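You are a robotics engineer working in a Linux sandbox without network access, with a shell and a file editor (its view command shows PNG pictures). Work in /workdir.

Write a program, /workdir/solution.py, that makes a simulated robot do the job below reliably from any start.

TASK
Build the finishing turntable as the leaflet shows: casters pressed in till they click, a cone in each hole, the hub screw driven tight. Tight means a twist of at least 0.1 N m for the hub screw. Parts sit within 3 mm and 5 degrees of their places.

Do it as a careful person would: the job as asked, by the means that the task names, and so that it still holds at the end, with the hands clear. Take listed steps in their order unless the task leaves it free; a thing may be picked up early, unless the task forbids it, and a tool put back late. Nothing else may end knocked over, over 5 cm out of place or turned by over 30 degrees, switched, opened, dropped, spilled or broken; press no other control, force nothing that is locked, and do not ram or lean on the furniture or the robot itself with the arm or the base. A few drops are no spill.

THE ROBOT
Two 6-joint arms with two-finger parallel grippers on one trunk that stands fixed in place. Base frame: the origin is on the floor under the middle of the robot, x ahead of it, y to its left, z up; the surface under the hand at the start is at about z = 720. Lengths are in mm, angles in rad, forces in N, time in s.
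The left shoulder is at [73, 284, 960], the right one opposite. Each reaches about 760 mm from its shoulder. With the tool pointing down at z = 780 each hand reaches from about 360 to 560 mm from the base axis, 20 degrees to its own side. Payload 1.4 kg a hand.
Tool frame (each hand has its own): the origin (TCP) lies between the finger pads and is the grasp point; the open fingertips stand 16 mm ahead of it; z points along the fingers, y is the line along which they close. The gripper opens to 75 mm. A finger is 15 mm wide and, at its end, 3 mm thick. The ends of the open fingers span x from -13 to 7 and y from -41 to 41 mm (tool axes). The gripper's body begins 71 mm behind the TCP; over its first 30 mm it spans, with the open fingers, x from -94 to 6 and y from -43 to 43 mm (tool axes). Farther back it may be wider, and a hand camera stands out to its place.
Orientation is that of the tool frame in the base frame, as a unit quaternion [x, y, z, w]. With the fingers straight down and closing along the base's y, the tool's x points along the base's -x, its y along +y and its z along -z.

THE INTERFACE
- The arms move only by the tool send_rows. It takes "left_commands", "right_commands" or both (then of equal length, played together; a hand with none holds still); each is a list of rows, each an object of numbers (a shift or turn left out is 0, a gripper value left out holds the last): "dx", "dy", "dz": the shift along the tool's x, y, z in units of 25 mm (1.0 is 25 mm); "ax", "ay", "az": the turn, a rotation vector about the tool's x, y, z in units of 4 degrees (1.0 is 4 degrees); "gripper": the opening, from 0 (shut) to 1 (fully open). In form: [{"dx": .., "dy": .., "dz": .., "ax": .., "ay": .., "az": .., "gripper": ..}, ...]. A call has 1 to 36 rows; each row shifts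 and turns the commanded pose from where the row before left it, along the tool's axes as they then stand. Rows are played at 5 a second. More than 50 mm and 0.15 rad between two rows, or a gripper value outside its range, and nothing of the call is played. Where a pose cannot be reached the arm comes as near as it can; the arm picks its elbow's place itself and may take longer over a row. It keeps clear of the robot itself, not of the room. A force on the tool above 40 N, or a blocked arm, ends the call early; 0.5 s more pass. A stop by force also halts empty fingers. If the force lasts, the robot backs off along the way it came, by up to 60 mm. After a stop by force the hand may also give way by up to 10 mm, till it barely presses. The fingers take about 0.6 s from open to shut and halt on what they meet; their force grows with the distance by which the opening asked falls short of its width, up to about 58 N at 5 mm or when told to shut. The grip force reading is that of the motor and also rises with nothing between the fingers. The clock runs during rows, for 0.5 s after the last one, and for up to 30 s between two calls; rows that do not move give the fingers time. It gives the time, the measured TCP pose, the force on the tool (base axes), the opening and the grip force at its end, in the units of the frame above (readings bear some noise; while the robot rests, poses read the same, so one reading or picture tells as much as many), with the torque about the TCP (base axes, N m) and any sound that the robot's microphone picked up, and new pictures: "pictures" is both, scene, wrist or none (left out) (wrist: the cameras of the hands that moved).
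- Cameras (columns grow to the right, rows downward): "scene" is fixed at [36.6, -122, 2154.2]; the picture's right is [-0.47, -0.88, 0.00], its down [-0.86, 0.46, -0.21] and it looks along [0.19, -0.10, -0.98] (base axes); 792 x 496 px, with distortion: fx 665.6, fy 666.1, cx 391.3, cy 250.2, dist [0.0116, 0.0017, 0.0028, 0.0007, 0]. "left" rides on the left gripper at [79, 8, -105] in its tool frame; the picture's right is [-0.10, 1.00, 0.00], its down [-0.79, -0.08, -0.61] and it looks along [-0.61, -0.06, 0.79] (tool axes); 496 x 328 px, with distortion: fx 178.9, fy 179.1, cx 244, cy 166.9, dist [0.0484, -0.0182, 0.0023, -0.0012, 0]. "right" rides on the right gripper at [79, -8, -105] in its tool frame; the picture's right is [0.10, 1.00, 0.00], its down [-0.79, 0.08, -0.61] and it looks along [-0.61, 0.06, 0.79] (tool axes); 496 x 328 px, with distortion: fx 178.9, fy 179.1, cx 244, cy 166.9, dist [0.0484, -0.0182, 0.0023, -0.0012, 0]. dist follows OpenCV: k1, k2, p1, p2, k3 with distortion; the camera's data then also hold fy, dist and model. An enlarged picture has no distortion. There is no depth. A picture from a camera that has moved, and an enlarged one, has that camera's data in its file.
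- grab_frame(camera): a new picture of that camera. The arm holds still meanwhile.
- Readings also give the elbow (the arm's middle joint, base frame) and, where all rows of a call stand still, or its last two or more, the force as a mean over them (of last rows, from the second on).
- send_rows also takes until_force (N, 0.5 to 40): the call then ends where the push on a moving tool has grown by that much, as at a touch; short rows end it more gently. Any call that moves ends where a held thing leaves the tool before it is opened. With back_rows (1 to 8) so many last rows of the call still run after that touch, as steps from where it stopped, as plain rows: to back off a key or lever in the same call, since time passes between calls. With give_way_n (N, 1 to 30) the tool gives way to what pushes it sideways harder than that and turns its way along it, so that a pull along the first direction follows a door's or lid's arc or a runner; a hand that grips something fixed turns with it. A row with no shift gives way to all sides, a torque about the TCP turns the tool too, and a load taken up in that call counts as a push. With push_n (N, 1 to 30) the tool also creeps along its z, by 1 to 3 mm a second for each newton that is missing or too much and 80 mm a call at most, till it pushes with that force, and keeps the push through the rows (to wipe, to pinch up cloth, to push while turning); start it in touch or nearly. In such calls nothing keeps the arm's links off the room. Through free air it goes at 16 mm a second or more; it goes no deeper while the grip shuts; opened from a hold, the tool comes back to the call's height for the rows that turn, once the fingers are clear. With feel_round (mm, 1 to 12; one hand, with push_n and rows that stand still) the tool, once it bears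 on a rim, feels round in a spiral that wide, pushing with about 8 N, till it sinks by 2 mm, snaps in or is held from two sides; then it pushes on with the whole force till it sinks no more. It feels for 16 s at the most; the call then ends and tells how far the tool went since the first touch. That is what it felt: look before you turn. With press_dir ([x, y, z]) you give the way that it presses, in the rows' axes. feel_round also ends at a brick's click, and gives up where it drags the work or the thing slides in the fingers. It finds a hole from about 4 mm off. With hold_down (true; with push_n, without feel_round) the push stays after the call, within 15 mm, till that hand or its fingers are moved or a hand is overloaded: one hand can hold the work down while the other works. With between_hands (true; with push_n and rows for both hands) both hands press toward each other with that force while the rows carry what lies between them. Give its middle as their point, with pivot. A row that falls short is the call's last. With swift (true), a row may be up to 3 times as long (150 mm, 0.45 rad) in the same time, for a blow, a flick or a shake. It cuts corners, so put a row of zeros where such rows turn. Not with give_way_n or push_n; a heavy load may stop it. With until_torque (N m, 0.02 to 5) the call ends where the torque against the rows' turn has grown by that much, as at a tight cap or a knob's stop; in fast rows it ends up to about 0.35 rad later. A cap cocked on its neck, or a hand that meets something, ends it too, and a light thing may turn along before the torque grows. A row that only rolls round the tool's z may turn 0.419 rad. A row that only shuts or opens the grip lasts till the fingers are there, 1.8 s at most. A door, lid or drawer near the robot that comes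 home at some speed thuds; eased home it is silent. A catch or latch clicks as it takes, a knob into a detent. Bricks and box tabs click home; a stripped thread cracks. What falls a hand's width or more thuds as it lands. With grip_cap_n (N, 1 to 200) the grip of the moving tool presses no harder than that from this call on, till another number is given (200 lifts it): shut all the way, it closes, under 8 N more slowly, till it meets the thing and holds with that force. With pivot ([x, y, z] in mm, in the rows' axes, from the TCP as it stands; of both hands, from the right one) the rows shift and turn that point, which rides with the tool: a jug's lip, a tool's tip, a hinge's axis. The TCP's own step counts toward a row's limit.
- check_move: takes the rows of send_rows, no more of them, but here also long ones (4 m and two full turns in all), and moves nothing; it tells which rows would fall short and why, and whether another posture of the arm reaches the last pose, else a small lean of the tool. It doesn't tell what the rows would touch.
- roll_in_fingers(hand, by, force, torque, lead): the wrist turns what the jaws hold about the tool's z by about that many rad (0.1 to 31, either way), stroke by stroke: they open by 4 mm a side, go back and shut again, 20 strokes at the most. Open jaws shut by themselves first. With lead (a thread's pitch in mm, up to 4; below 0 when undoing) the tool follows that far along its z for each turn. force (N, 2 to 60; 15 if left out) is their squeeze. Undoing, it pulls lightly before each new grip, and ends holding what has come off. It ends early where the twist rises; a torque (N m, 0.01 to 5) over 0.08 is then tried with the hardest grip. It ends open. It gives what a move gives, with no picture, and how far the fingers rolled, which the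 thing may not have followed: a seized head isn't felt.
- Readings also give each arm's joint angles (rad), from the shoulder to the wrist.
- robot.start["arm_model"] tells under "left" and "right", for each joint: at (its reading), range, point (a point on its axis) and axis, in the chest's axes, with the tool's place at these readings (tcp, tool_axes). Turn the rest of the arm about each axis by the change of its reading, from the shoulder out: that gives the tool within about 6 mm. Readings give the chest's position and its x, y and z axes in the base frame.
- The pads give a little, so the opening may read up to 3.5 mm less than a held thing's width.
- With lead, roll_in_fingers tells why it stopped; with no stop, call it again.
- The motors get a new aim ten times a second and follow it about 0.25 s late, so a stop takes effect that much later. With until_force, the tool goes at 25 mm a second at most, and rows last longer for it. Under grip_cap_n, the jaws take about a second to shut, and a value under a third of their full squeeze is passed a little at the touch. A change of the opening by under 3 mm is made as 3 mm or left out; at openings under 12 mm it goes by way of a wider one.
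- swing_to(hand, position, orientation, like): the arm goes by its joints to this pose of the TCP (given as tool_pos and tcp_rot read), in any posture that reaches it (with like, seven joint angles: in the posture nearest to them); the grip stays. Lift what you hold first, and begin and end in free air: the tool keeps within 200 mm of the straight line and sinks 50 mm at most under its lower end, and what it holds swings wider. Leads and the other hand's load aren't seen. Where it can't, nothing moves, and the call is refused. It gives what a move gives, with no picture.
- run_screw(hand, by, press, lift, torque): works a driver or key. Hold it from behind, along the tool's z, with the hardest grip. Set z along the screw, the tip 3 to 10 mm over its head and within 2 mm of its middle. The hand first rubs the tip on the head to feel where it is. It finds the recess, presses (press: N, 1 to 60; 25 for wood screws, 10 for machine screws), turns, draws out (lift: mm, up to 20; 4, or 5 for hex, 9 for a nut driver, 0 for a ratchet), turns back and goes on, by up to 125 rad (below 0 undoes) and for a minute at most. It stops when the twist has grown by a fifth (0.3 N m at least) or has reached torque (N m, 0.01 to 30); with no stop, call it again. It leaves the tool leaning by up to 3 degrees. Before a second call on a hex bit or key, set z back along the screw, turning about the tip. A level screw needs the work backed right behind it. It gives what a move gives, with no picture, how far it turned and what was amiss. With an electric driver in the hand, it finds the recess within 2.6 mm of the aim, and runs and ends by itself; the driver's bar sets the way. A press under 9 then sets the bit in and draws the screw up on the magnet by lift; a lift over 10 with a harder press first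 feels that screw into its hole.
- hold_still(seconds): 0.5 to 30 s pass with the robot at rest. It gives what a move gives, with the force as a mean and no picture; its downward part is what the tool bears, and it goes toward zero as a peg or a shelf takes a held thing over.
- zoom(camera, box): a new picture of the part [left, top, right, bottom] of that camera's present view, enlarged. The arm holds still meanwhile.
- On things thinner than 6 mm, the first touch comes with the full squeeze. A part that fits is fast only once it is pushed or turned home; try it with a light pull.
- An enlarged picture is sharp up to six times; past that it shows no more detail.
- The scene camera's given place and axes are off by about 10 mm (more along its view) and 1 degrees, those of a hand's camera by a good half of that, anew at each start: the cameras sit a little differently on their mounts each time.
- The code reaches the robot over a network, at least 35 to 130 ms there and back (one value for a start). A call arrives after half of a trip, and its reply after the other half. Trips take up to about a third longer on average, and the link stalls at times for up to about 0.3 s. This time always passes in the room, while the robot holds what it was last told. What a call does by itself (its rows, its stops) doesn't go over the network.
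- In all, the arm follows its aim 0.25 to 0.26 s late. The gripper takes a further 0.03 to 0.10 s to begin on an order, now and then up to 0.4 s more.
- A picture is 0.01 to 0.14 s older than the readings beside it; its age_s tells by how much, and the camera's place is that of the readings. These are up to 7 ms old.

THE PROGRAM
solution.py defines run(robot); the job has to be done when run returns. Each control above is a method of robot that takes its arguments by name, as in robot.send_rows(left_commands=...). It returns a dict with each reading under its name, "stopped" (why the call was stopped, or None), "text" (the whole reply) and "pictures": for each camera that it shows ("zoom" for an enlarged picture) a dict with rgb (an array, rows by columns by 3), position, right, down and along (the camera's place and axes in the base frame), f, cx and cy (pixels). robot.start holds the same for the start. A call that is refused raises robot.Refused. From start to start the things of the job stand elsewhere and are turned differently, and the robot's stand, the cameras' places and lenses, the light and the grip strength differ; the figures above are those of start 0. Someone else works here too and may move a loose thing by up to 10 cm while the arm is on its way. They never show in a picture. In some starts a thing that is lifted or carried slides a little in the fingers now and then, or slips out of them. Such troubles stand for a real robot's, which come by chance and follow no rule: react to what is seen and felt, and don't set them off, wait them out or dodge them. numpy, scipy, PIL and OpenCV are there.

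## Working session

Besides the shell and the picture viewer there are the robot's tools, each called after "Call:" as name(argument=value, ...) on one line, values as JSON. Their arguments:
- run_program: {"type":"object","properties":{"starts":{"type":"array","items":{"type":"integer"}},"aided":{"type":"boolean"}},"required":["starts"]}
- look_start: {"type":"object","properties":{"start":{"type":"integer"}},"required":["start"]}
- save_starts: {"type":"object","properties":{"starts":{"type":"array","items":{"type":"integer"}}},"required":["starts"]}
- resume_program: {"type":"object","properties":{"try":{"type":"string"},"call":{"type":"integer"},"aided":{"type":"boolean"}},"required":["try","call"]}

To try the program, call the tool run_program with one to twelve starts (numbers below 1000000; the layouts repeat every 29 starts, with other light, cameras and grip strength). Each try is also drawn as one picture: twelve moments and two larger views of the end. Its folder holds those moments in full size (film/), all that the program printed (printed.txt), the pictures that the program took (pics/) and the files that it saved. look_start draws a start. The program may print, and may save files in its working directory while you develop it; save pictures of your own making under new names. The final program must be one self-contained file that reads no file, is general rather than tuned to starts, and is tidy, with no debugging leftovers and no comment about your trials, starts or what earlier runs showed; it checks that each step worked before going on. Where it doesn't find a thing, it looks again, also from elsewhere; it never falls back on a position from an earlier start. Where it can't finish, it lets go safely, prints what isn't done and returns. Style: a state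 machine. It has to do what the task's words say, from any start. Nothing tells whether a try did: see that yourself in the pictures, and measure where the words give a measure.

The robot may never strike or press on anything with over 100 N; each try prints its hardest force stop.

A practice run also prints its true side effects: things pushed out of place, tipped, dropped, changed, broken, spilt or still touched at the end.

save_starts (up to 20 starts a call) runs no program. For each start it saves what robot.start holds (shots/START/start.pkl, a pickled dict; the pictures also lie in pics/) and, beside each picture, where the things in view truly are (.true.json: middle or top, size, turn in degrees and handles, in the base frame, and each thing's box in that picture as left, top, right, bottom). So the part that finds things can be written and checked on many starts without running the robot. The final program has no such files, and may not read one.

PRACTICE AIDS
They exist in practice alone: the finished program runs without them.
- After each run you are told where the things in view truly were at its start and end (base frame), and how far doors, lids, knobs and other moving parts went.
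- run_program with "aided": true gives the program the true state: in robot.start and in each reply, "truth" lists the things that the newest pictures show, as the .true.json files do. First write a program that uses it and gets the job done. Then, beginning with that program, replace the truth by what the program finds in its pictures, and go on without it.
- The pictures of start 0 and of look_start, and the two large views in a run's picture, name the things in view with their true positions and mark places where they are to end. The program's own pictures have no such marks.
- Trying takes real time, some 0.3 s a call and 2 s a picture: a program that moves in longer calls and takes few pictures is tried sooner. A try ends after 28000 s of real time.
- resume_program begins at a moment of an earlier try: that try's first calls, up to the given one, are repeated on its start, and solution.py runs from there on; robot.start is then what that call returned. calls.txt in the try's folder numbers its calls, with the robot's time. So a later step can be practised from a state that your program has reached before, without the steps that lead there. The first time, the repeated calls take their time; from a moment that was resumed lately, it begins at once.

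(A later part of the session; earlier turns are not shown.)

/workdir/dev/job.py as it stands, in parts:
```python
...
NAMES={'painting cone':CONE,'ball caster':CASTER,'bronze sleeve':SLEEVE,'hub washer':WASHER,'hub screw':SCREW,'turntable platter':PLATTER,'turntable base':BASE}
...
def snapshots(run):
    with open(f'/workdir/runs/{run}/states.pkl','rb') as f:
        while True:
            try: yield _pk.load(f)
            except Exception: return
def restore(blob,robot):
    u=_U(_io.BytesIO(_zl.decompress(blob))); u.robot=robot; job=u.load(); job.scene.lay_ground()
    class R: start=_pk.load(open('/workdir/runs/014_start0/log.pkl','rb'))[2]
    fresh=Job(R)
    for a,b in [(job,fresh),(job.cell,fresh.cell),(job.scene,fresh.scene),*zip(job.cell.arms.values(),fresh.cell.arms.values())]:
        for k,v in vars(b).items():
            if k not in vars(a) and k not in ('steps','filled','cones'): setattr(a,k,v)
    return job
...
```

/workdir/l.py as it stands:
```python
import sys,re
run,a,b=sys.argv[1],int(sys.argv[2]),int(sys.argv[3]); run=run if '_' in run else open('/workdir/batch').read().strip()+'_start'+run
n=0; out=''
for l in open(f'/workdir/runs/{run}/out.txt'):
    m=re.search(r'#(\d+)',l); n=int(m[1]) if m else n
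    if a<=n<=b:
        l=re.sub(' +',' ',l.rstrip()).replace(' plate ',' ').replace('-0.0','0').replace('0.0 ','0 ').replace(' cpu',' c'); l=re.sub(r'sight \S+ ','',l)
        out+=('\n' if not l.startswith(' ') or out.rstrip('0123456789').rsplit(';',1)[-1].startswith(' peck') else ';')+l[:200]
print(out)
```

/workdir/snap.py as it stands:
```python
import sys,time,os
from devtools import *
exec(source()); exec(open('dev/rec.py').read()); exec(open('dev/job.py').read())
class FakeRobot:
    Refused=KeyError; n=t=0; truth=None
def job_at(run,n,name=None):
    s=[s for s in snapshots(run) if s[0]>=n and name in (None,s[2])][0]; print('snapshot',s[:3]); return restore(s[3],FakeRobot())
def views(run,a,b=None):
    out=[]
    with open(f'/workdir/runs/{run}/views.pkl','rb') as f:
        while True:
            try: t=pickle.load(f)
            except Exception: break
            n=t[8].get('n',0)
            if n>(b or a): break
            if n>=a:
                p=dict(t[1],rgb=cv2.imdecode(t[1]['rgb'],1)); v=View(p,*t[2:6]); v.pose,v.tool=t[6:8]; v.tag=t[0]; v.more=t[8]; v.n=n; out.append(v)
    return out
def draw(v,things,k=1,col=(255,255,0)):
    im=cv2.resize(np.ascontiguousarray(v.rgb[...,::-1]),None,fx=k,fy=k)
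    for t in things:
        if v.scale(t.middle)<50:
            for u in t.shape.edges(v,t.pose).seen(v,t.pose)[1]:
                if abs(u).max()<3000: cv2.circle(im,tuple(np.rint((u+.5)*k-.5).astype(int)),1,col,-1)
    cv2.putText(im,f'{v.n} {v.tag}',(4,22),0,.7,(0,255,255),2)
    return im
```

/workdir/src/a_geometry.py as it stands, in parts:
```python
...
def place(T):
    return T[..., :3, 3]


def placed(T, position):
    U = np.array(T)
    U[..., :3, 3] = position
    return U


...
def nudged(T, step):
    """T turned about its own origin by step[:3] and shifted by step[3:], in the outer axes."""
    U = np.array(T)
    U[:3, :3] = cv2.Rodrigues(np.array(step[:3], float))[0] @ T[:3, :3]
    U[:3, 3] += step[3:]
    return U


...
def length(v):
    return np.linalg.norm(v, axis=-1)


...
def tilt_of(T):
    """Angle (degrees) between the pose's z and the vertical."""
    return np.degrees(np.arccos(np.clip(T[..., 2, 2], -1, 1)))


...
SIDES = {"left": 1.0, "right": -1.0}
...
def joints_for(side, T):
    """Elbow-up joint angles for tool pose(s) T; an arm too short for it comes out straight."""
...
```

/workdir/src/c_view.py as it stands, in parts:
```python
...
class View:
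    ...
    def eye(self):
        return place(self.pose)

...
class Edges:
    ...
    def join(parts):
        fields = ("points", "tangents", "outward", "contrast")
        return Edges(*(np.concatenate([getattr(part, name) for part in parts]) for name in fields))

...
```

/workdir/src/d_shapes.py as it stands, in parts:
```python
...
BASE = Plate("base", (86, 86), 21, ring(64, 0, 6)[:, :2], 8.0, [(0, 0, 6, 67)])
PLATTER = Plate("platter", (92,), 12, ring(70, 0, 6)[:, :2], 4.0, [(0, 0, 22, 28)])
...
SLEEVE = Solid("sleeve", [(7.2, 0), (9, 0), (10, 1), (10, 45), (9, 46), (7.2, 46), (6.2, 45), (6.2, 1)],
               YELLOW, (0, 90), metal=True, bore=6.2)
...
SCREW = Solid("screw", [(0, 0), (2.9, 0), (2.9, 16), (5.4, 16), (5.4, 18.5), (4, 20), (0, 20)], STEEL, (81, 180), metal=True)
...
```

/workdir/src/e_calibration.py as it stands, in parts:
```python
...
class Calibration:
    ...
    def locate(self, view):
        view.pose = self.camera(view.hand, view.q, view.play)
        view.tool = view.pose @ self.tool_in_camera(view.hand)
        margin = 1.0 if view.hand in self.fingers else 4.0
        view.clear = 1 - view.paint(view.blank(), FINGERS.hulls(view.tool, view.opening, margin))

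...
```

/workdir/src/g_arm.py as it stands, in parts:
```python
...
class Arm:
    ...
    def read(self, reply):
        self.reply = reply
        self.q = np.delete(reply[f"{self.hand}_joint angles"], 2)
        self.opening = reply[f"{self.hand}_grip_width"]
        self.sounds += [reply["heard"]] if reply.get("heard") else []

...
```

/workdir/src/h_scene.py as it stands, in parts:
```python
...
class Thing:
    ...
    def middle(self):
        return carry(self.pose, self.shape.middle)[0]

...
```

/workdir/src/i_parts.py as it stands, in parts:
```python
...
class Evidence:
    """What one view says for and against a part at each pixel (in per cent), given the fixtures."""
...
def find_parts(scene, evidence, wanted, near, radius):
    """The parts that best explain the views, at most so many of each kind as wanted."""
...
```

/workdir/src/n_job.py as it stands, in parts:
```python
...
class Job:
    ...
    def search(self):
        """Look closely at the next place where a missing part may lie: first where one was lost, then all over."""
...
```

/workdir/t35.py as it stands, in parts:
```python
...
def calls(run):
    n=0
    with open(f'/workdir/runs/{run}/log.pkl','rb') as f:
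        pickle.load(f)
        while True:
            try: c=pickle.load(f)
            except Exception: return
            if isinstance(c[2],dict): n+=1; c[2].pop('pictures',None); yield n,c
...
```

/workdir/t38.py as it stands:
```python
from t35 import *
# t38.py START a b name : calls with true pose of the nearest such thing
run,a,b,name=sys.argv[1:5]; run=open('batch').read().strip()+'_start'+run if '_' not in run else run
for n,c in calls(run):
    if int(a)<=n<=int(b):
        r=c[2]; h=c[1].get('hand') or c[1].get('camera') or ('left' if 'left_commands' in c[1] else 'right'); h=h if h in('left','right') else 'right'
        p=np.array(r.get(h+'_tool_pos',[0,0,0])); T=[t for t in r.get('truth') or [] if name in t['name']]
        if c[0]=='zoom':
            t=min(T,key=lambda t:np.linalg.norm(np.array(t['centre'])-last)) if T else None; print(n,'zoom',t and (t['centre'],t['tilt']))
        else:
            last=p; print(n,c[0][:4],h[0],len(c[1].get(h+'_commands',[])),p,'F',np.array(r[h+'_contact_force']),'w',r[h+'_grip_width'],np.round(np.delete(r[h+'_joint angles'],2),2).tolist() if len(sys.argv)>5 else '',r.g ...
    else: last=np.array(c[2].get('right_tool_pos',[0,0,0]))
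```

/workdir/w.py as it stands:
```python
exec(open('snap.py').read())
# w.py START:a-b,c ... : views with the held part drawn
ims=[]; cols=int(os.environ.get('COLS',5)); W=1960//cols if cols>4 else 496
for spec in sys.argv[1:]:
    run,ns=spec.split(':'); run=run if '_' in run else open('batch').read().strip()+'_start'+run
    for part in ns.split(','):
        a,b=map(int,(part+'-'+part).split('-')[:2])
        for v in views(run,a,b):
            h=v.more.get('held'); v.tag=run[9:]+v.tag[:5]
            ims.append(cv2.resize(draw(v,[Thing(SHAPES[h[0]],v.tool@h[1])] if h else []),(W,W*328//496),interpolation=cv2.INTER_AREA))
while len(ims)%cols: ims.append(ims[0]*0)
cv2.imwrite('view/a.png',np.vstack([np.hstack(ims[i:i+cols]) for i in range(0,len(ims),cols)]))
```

```bash
cd /workdir && cat > t40.py <<'E'
exec(open('snap.py').read())
from t35 import calls
def orders(run,hand):
    side=SIDES[hand]; T=None
    for n,c in calls(run):
        r=c[2]
        if c[0]=='swing_to' and c[1]['hand']==hand:
            T=placed(np.eye(4),c[1]['position']); T[:3,:3]=Rotation.from_quat(c[1]['orientation']).as_matrix()
        elif c[0]=='send_rows' and hand+'_commands' in c[1] and T is not None:
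            for w in c[1][hand+'_commands']:
                T=T@nudged(np.eye(4),np.r_[np.radians([4*w[k] for k in('ax','ay','az')]),[25*w[k] for k in('dx','dy','dz')]])
        else: continue
        yield n,c[0][:4]+str(len(c[1].get(hand+'_commands',[]))),joints_for(side,T),np.delete(r[hand+'_joint angles'],2)
if __name__=='__main__':
    run,hand,a,b=sys.argv[1:5]; run=open('batch').read().strip()+'_start'+run if '_' not in run else run; last=None
    for n,k,o,q in orders(run,hand):
        if int(a)<=n<=int(b) and last: print(n,k.ljust(6),' | '.join('%4.0f %3.0f g%3.0f'%(1e3*(o-last[0])[j],1e3*(q-last[1])[j],1e3*(o-q)[j]) for j in range(6)))
        last=o,q
E
python t40.py 11 right 1026 1085; python t40.py 7 right 186 215
```

```text
1026 send7   -22 -12 g -8 | -125 -49 g-68 |  229 170 g 12 | -206 -145 g-94 |  -10  -7 g-16 |   -5  -7 g-10
1027 send3     4   0 g -4 |   22   0 g-46 |  -21   1 g-11 |   46   0 g-48 |   -6  -7 g-15 |    4   0 g -6
1028 send3    -0   0 g -4 |    0   0 g-46 |   -0   0 g-11 |    6   0 g-42 |    9   2 g -8 |    0   2 g -8
1029 send3     0   0 g -4 |   -0   0 g-46 |   -0   0 g-11 |    6   7 g-44 |    2   0 g -6 |    2   0 g -6
1030 send3    -0   0 g -4 |    0   0 g-46 |    0   0 g-11 |  -42  -4 g-82 |    0   0 g -6 |   -0   0 g -6
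1035 send3    -0  -1 g -3 |    0  -4 g-42 |   -0   2 g-13 |    3  -3 g-76 |   27   2 g 19 |   -0  -2 g -4
1036 send3     0   1 g -4 |    0   0 g-42 |   -0   0 g-13 |   25   2 g-52 |    7  10 g 16 |   -0   2 g -6
1037 send3     0   0 g -4 |   -0   0 g-42 |    0   0 g-13 |    1   0 g-51 |    2   0 g 18 |    1   0 g -5
1038 send3    -0   0 g -4 |    0   0 g-42 |   -0   0 g-13 |    1   0 g-49 |    2   2 g 18 |   -0   0 g -5
1039 send3     0   0 g -4 |    0   0 g-42 |   -0   0 g-13 |    1   1 g-49 |  -11   0 g  7 |   -0   0 g -5
1044 send3     0   0 g -4 |   -0  -1 g-41 |    0   0 g-13 |    5   0 g-44 |  -30  -5 g-18 |    0  -2 g -3
1045 send3     0   0 g -4 |    0   0 g-41 |   -0  -2 g-11 |    5   0 g-40 |   -7  -6 g-19 |   -0   0 g -3
1046 send3     0  -1 g -3 |    0   0 g-41 |   -0   2 g-13 |    6  11 g-44 |   13   0 g -6 |    0   0 g -3
1047 send3    -0   1 g -4 |   -0   0 g-41 |    0   0 g-13 |  -46  -2 g-88 |   -7   2 g-15 |   -0   0 g -3
1048 send3     0   0 g -4 |   -0   0 g-41 |    0   0 g-13 |   -7  -9 g-87 |   -3   0 g-18 |    0   0 g -3
1053 send3     0  -1 g -3 |    0  -2 g-39 |   -0   0 g-13 |   39   0 g-48 |   -4  -7 g-15 |    0   0 g -3
1054 send3     0   0 g -3 |    0   0 g-39 |   -0   0 g-13 |    6   0 g-42 |    9   0 g -6 |    0   0 g -3
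1055 send3     0   0 g -3 |    0   0 g-39 |   -0   0 g-13 |    6   0 g-36 |    0   0 g -6 |   -0   0 g -3
1056 send3    -0   0 g -3 |   -0  -2 g-37 |    0   0 g-13 |    6   6 g-36 |   -0   0 g -6 |   -0   0 g -3
1061 send3     0   0 g -3 |   38   0 g  1 |    0   4 g-17 |  -52  -2 g-86 |   23   4 g 12 |    0   0 g -3
1062 send3     0   0 g -3 |   11   4 g  8 |    0   1 g-18 |   -7 -11 g-82 |    3   1 g 15 |   -0   0 g -3
1063 send3     0   1 g -4 |  -25   0 g-17 |    0  -1 g-17 |   34   2 g-50 |    2   6 g 11 |    0   0 g -3
1064 send3    -0  -1 g -3 |   12   0 g -5 |   -0   0 g-17 |    5   0 g-45 |   -4  -2 g  9 |   -0   0 g -3
1065 send3    -0   0 g -3 |    6   0 g  2 |    0   1 g-18 |    5   0 g-40 |  -23  -4 g-10 |   -0   2 g -5
1070 send3     0   0 g -3 |  -16   1 g-15 |    0  -1 g-17 |  -16   2 g-57 |   -5  -3 g-12 |    0  -2 g -3
1071 send3     0   0 g -3 |   -2   0 g-17 |    0   0 g-17 |   -0   0 g-57 |   -4   2 g-18 |    0   0 g -3
1072 send3    -0   0 g -3 |    0   0 g-17 |    0   0 g-17 |    0   0 g-57 |   -5  -7 g-16 |   -0   0 g -3
1077 send3    -0  -2 g -1 |    0   2 g-19 |   -0  -4 g-13 |    9   2 g-51 |   10   0 g -6 |   -0   0 g -3
1078 send3     0   0 g -1 |    0   0 g-19 |   -0   2 g-15 |    5   0 g-46 |  -11  -6 g-11 |   -0   0 g -3
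1079 send3     0   0 g -1 |   -0   0 g-19 |    0   0 g-15 |    3   0 g-43 |   -2   0 g-14 |    0   0 g -3
1080 send3     0   2 g -3 |   -0   0 g-19 |    0   0 g-15 |    3   0 g-40 |   -2   0 g-16 |    0   0 g -3
1081 send3    -0   0 g -3 |    0   0 g-19 |    0   0 g-15 |    3   7 g-45 |   34   6 g 12 |   -0   0 g -3
187 send16  496 503 g -1 |  106  28 g 40 | -367 -329 g-45 |  312 292 g 24 |  -39 -17 g-11 |  -68 -37 g-19
188 swin0     0  -2 g  1 |    0  12 g 28 |   -0 -27 g-18 |    0   8 g 16 |    0   0 g-11 |    0  -2 g-17
190 send13  -23 -15 g -7 |   71  70 g 28 |  178 150 g  9 | -243 -220 g -7 |   31   5 g 15 |   -6 -13 g-10
193 send3     3   0 g -4 |    8  14 g 23 |   -4   2 g  3 |   -6  -3 g-11 |   -9  -2 g  9 |    4   1 g -7
194 send3     0   0 g -4 |  -17   0 g  6 |   -0  -2 g  5 |   -5  -5 g-10 |   -2   0 g  7 |    1   0 g -6
195 send3    -0   0 g -4 |   -0   0 g  6 |   -0   2 g  3 |   22   3 g  9 |   -0   0 g  7 |   -0   0 g -6
196 send9     0   0 g -4 |   42   9 g 39 |   -0   2 g  1 |   -3   2 g  4 |    0   0 g  7 |    0   0 g -6
197 send5     0   0 g -4 |   12   7 g 44 |   -0 -11 g 12 |    0   3 g  1 |    0   0 g  7 |    0   0 g -6
200 send5     0   0 g -4 |  -97 -16 g-37 |   -7  -1 g  6 |   -0   4 g -3 |    0   2 g  5 |    0   0 g -6
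202 send3     0   0 g -4 |   15   0 g-22 |   -1   3 g  2 |  -10  -7 g -6 |  -21  -3 g-13 |   -0   0 g -6
203 send3     0   0 g -4 |    0   0 g-22 |    0   0 g  2 |    1  -4 g -1 |   -4  -2 g-16 |    0   0 g -6
204 send3    -0  -2 g -2 |    0   0 g-22 |   -0   2 g  0 |   14   4 g  9 |    9   0 g -6 |    0   0 g -6
205 send3    -0   0 g -2 |  -14  -2 g-34 |   -0  -2 g  2 |   -3   5 g  1 |  -12  -9 g-10 |    0  -1 g -5
206 send3     0   0 g -2 |   12   2 g-24 |    0   0 g  2 |  -15 -12 g -2 |    3   0 g -6 |    0   1 g -6
207 send9     0   2 g -4 |   79   9 g 46 |   -0   5 g -3 |    0  -5 g  3 |    0   0 g -6 |    0   0 g -6
210 send5    -0  -2 g -2 |  -99 -21 g-32 |    0   6 g -9 |    0  -2 g  5 |    0   0 g -6 |    0  -1 g -5
212 send3     0   0 g -2 |   10   0 g-22 |    0   3 g-11 |   13   5 g 13 |   24   4 g 13 |    0   1 g -6
213 send3     0   2 g -4 |    0   0 g-22 |    3  -2 g -6 |    2   0 g 15 |    5   7 g 11 |    0   0 g -6
214 send3     0  -2 g -2 |    0   0 g-22 |   -0  -1 g -5 |    4   2 g 17 |    5   0 g 16 |    0   0 g -6
215 send3    -0   0 g -2 |   -0   0 g-22 |    0   1 g -6 |    3   9 g 10 |  -31  -4 g-11 |   -0  -1 g -5
```

```bash
cd /workdir && python l.py 13 565 590 | cut -c1-500 | head -6; python t38.py 13 566 584 cone j | cut -c1-150; python w.py 13:566-584 0:728-772
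```

```text
#565 943s c93 CHOOSE cone 6
#565 943s c93 EXAMINE cone 6; found 0s cone(298 -280 745)t0 a1.07 T(283 -279 743)t0; plan 0s right cost 6.5 seat(543 89 759) t0 slant 35/35 open 42.0
#569 954s c94 TAKE cone 6; reloc (0.4 1.9 0.1); reloc (-2.4 1.8 -2.6); steer 2 (-1.0 1.0 -5.5) -> (-0.4 -0.4 -0.1) J3 2.71; grip 28.1
#579 973s c95 CARRY cone 6; held 0.19 (-1.3 0.6 11.8) lean -33.2 0.2 h 13.3 w 28.1; plan 0s right cost 6.5 seat(543 89 759) t0 slant 34/33 open 28.1; platter 0.79 (0.3 -0.1 1.0 0.1) #583
#583 981s c95 INSERT cone 6; held 0.23 (-1.3 0.8 11.8) lean -33.0 0.4 h 13.1 w 28.1; platter 0.76 (0.2 0.2 -0.8 -0.1) #586; steer 5 (1.4 0.9 -5.6) -> (0.8 1.0 0.0) tilt 0.3 J3 0.84
566 send l 21 [ 300.1  370.4 1060.8] F [1.9 0.  1.3] w 53.4 [-0.3, -0.18, 1.66, 1.32, 1.47, -0.29]  
567 swin l 0 [ 300.   370.4 1060.7] F [1.3 0.5 1.2] w 53.4 [-0.3, -0.18, 1.66, 1.32, 1.47, -0.29]  
568 send r 19 [ 285.2 -250.5  799.8] F [-0.1 -0.2  1. ] w 37.2 [0.2, 0.09, 2.5, 0.4, 1.35, -0.9]  
569 zoom ([283.0, -279.0, 743.0], 0)
570 send r 36 [ 277.3 -275.8  817.8] F [ 0.7 -0.9  0.6] w 42.3 [0.37, -0.03, 2.58, 0.48, 2.14, 1.24]  
571 send r 4 [ 276.9 -271.7  783.2] F [ 1.  -0.1  1.3] w 42.3 [0.39, 0.08, 2.68, 0.24, 2.15, 1.28]  
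572 zoom ([283.0, -279.0, 743.0], 0)
573 send r 7 [ 277.4 -270.6  745.6] F [ 0.3 -1.3  1.5] w 42.3 [0.39, 0.28, 2.71, 0.0, 2.15, 1.28]  
574 zoom ([285.0, -274.0, 740.0], 36)
575 send r 3 [ 277.8 -269.9  740.6] F [-0.7 -0.3  2.2] w 42.3 [0.39, 0.31, 2.71, -0.02, 2.15, 1.28]  
576 send r 3 [ 276.4 -269.1  740. ] F [-0.1 -0.3  0.1] w 42.3 [0.39, 0.31, 2.71, -0.02, 2.14, 1.28]  
577 send r 3 [ 276.3 -269.1  740. ] F [0.3 0.2 0.2] w 28.1 [0.39, 0.31, 2.71, -0.02, 2.14, 1.28]  
578 send r 1 [ 276.2 -269.1  740. ] F [ 0.2 -1.   0. ] w 28.1 [0.39, 0.31, 2.71, -0.02, 2.14, 1.28]  
579 send r 6 [ 275.3 -269.5  771.3] F [-0.5  0.8 -2.7] w 28.1 [0.39, 0.14, 2.69, 0.17, 2.14, 1.28]  
580 zoom ([282.0, -273.0, 772.0], 31)
581 send r 29 [522.4  88.6 842.5] F [-3.7 -3.7  0.8] w 28.1 [0.7, 1.1, 0.76, 0.7, 1.56, 0.02]  
582 swin r 0 [522.4  88.7 842.6] F [-1.7 -1.4 -0.3] w 28.1 [0.7, 1.1, 0.76, 0.7, 1.56, 0.02]  
583 zoom ([527.0, 93.0, 840.0], 30)
584 send r 9 [527.5  86.5 802. ] F [-0.4  0.6  1.2] w 28.1 [0.69, 1.14, 0.84, 0.57, 1.56, 0.02]  
```

View /workdir/view/a.png

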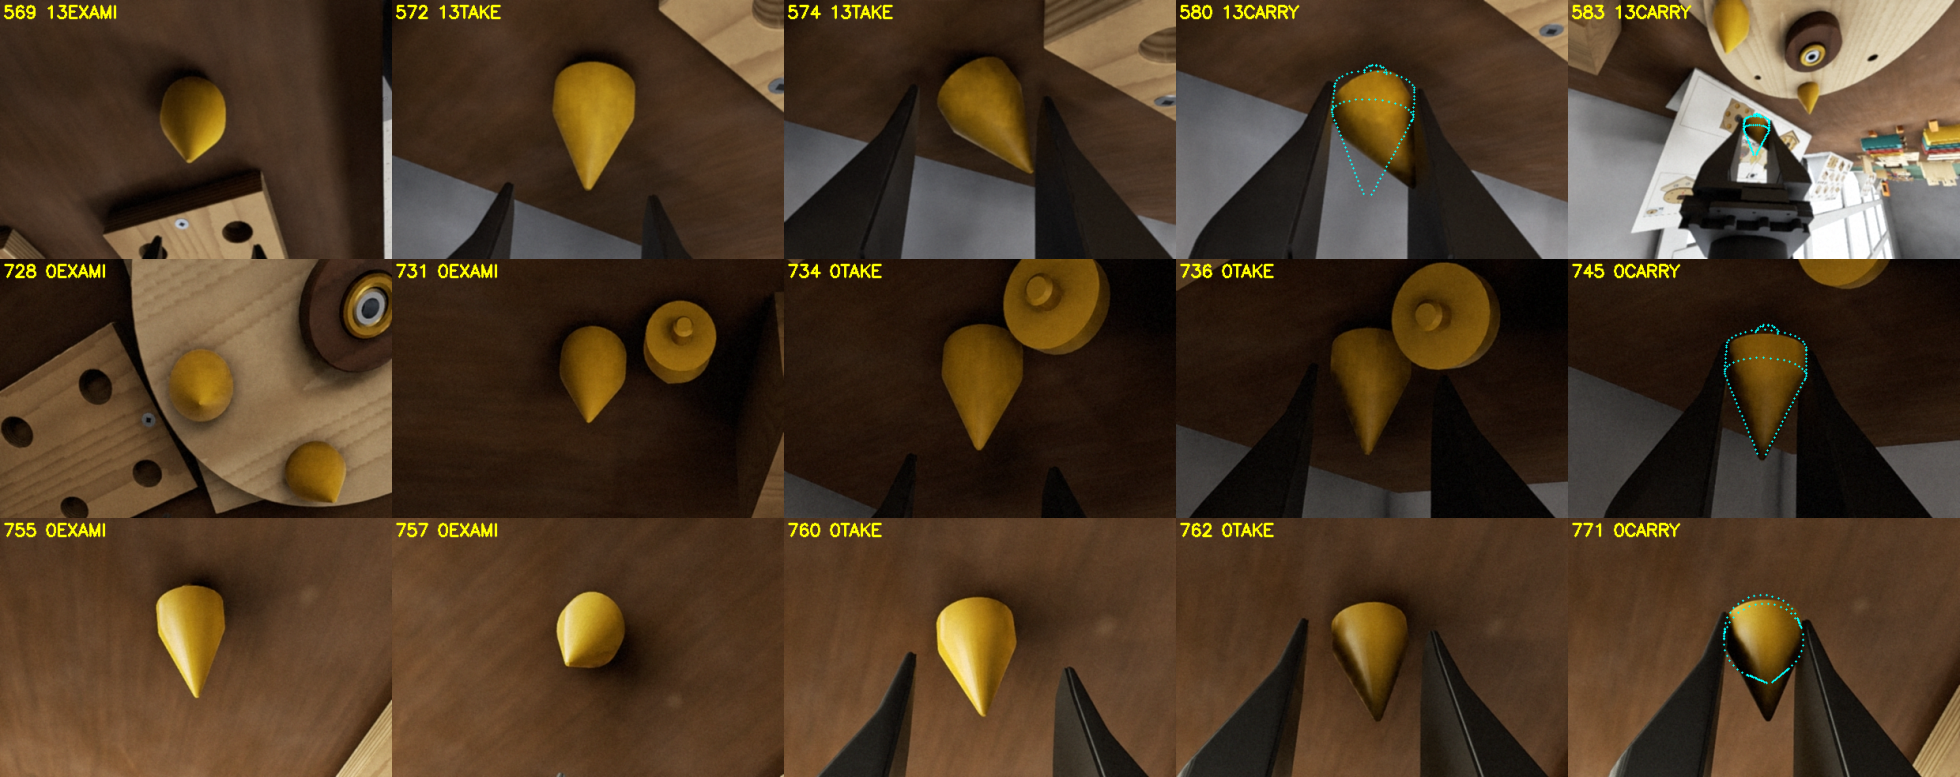

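```bash
cd /workdir && cat > t41.py <<'E'
exec(open('snap.py').read())
from t35 import calls
# re-run every EXAMINE of some runs and compare with the truth
def cases(run):
    S=list(snapshots(run)); C=dict(calls(run)); V=[v for v in views(run,60,9999) if v.tag=='EXAMINE']
    for s,nx in zip(S,S[1:]):
        vs=[v for v in V if s[0]<v.n<=nx[0]]
        if s[2]=='EXAMINE' and vs: yield s,vs,C[vs[-1].n][2].get('truth') or []
if __name__=='__main__':
  ims=[]; tot=bad=0
  for run in sys.argv[1].split(','):
    run=run if '_' in run else '030_start'+run; off=None
    for s,vs,T in cases(run):
        job=restore(s[3],FakeRobot()); part=job.part; sc=job.scene
        if off is None: off=place(sc.fixtures[BASE].pose)[:2]-next(t for n,c in calls(run) for t in c[2].get('truth') or [] if t['name']=='turntable base')['centre'][:2]
        if part.shape is PLATTER or len(sys.argv)>2 and not re.search(sys.argv[2],part.shape.name): continue
        if len(vs)==1 and not os.environ.get('ALL') or part.middle[2]>770: continue
        for v in vs: job.cell.calibration.locate(v)
        T=[t for t in T if NAMES.get(t['name']) is part.shape and length(t['centre'][:2]+off-part.middle[:2])<35]
        found=[g for g in find_parts(sc,[Evidence(v,sc) for v in vs],job.wanted,part.middle,60) if g.shape is part.shape]
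        g=min(found,key=lambda g:length(g.middle-part.middle),default=None); tot+=1
        if part.shape is SCREW: print(run,s[0],'screw',g and '%.2f'%g.agreement); continue
        t=min(T,key=lambda t:length(t['centre'][:2]+off-(g or part).middle[:2]),default=None)
        fold=lambda x:min(x,180-x) if part.shape is SLEEVE else x
        ok=(t is None and (g is None or length(g.middle-part.middle)>30)) or (t and g and abs(fold(tilt_of(g.pose))-fold(t['tilt']))<8 and g.agreement>.3)
        if not ok:
            bad+=1; print(run,s[0],part.shape.name,g and 't%.0f a%.2f'%(tilt_of(g.pose),g.agreement),t and (t['centre'],t['tilt']))
            for v in vs: v.tag=run[9:]; ims.append(cv2.resize(draw(v,found),(392,260)))
  print(tot,bad); ims=ims[:25]
  while len(ims)%5: ims.append(ims[0]*0)
  if ims: cv2.imwrite('view/a.png',np.vstack([np.hstack(ims[i:i+5]) for i in range(0,len(ims),5)]))
E
sed -i '1a import re' t41.py; time python t41.py 0,2,6,7,9,10,11,13,21,25
```

```text
030_start0 753 cone t0 a0.38 ([425.0, -31.0, 740.0], 36)
030_start0 987 cone t38 a0.82 ([590.0, -493.0, 730.0], 115)
030_start2 802 sleeve None ([419.0, 91.0, 768.0], 3)
030_start6 807 screw 0.61
030_start6 831 screw 0.45
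030_start10 383 sleeve None ([373.0, 255.0, 729.0], 90)
030_start10 856 screw 0.91
030_start10 880 screw 1.01
030_start11 927 screw None
030_start11 938 screw 1.09
030_start11 962 screw 0.96
030_start13 803 cone None ([382.0, 306.0, 740.0], 36)
030_start21 369 sleeve t90 a0.30 None
030_start21 387 sleeve t90 a0.31 None
030_start21 468 sleeve None ([390.0, 234.0, 729.0], 90)
030_start21 478 sleeve None ([390.0, 234.0, 729.0], 90)
030_start21 488 sleeve None ([390.0, 234.0, 729.0], 90)
030_start25 663 washer None ([384.0, 13.0, 737.0], 90)
030_start25 674 washer None ([384.0, 13.0, 737.0], 90)
66 12
real	1m23.471s
user	1m20.478s
sys	0m2.820s
```

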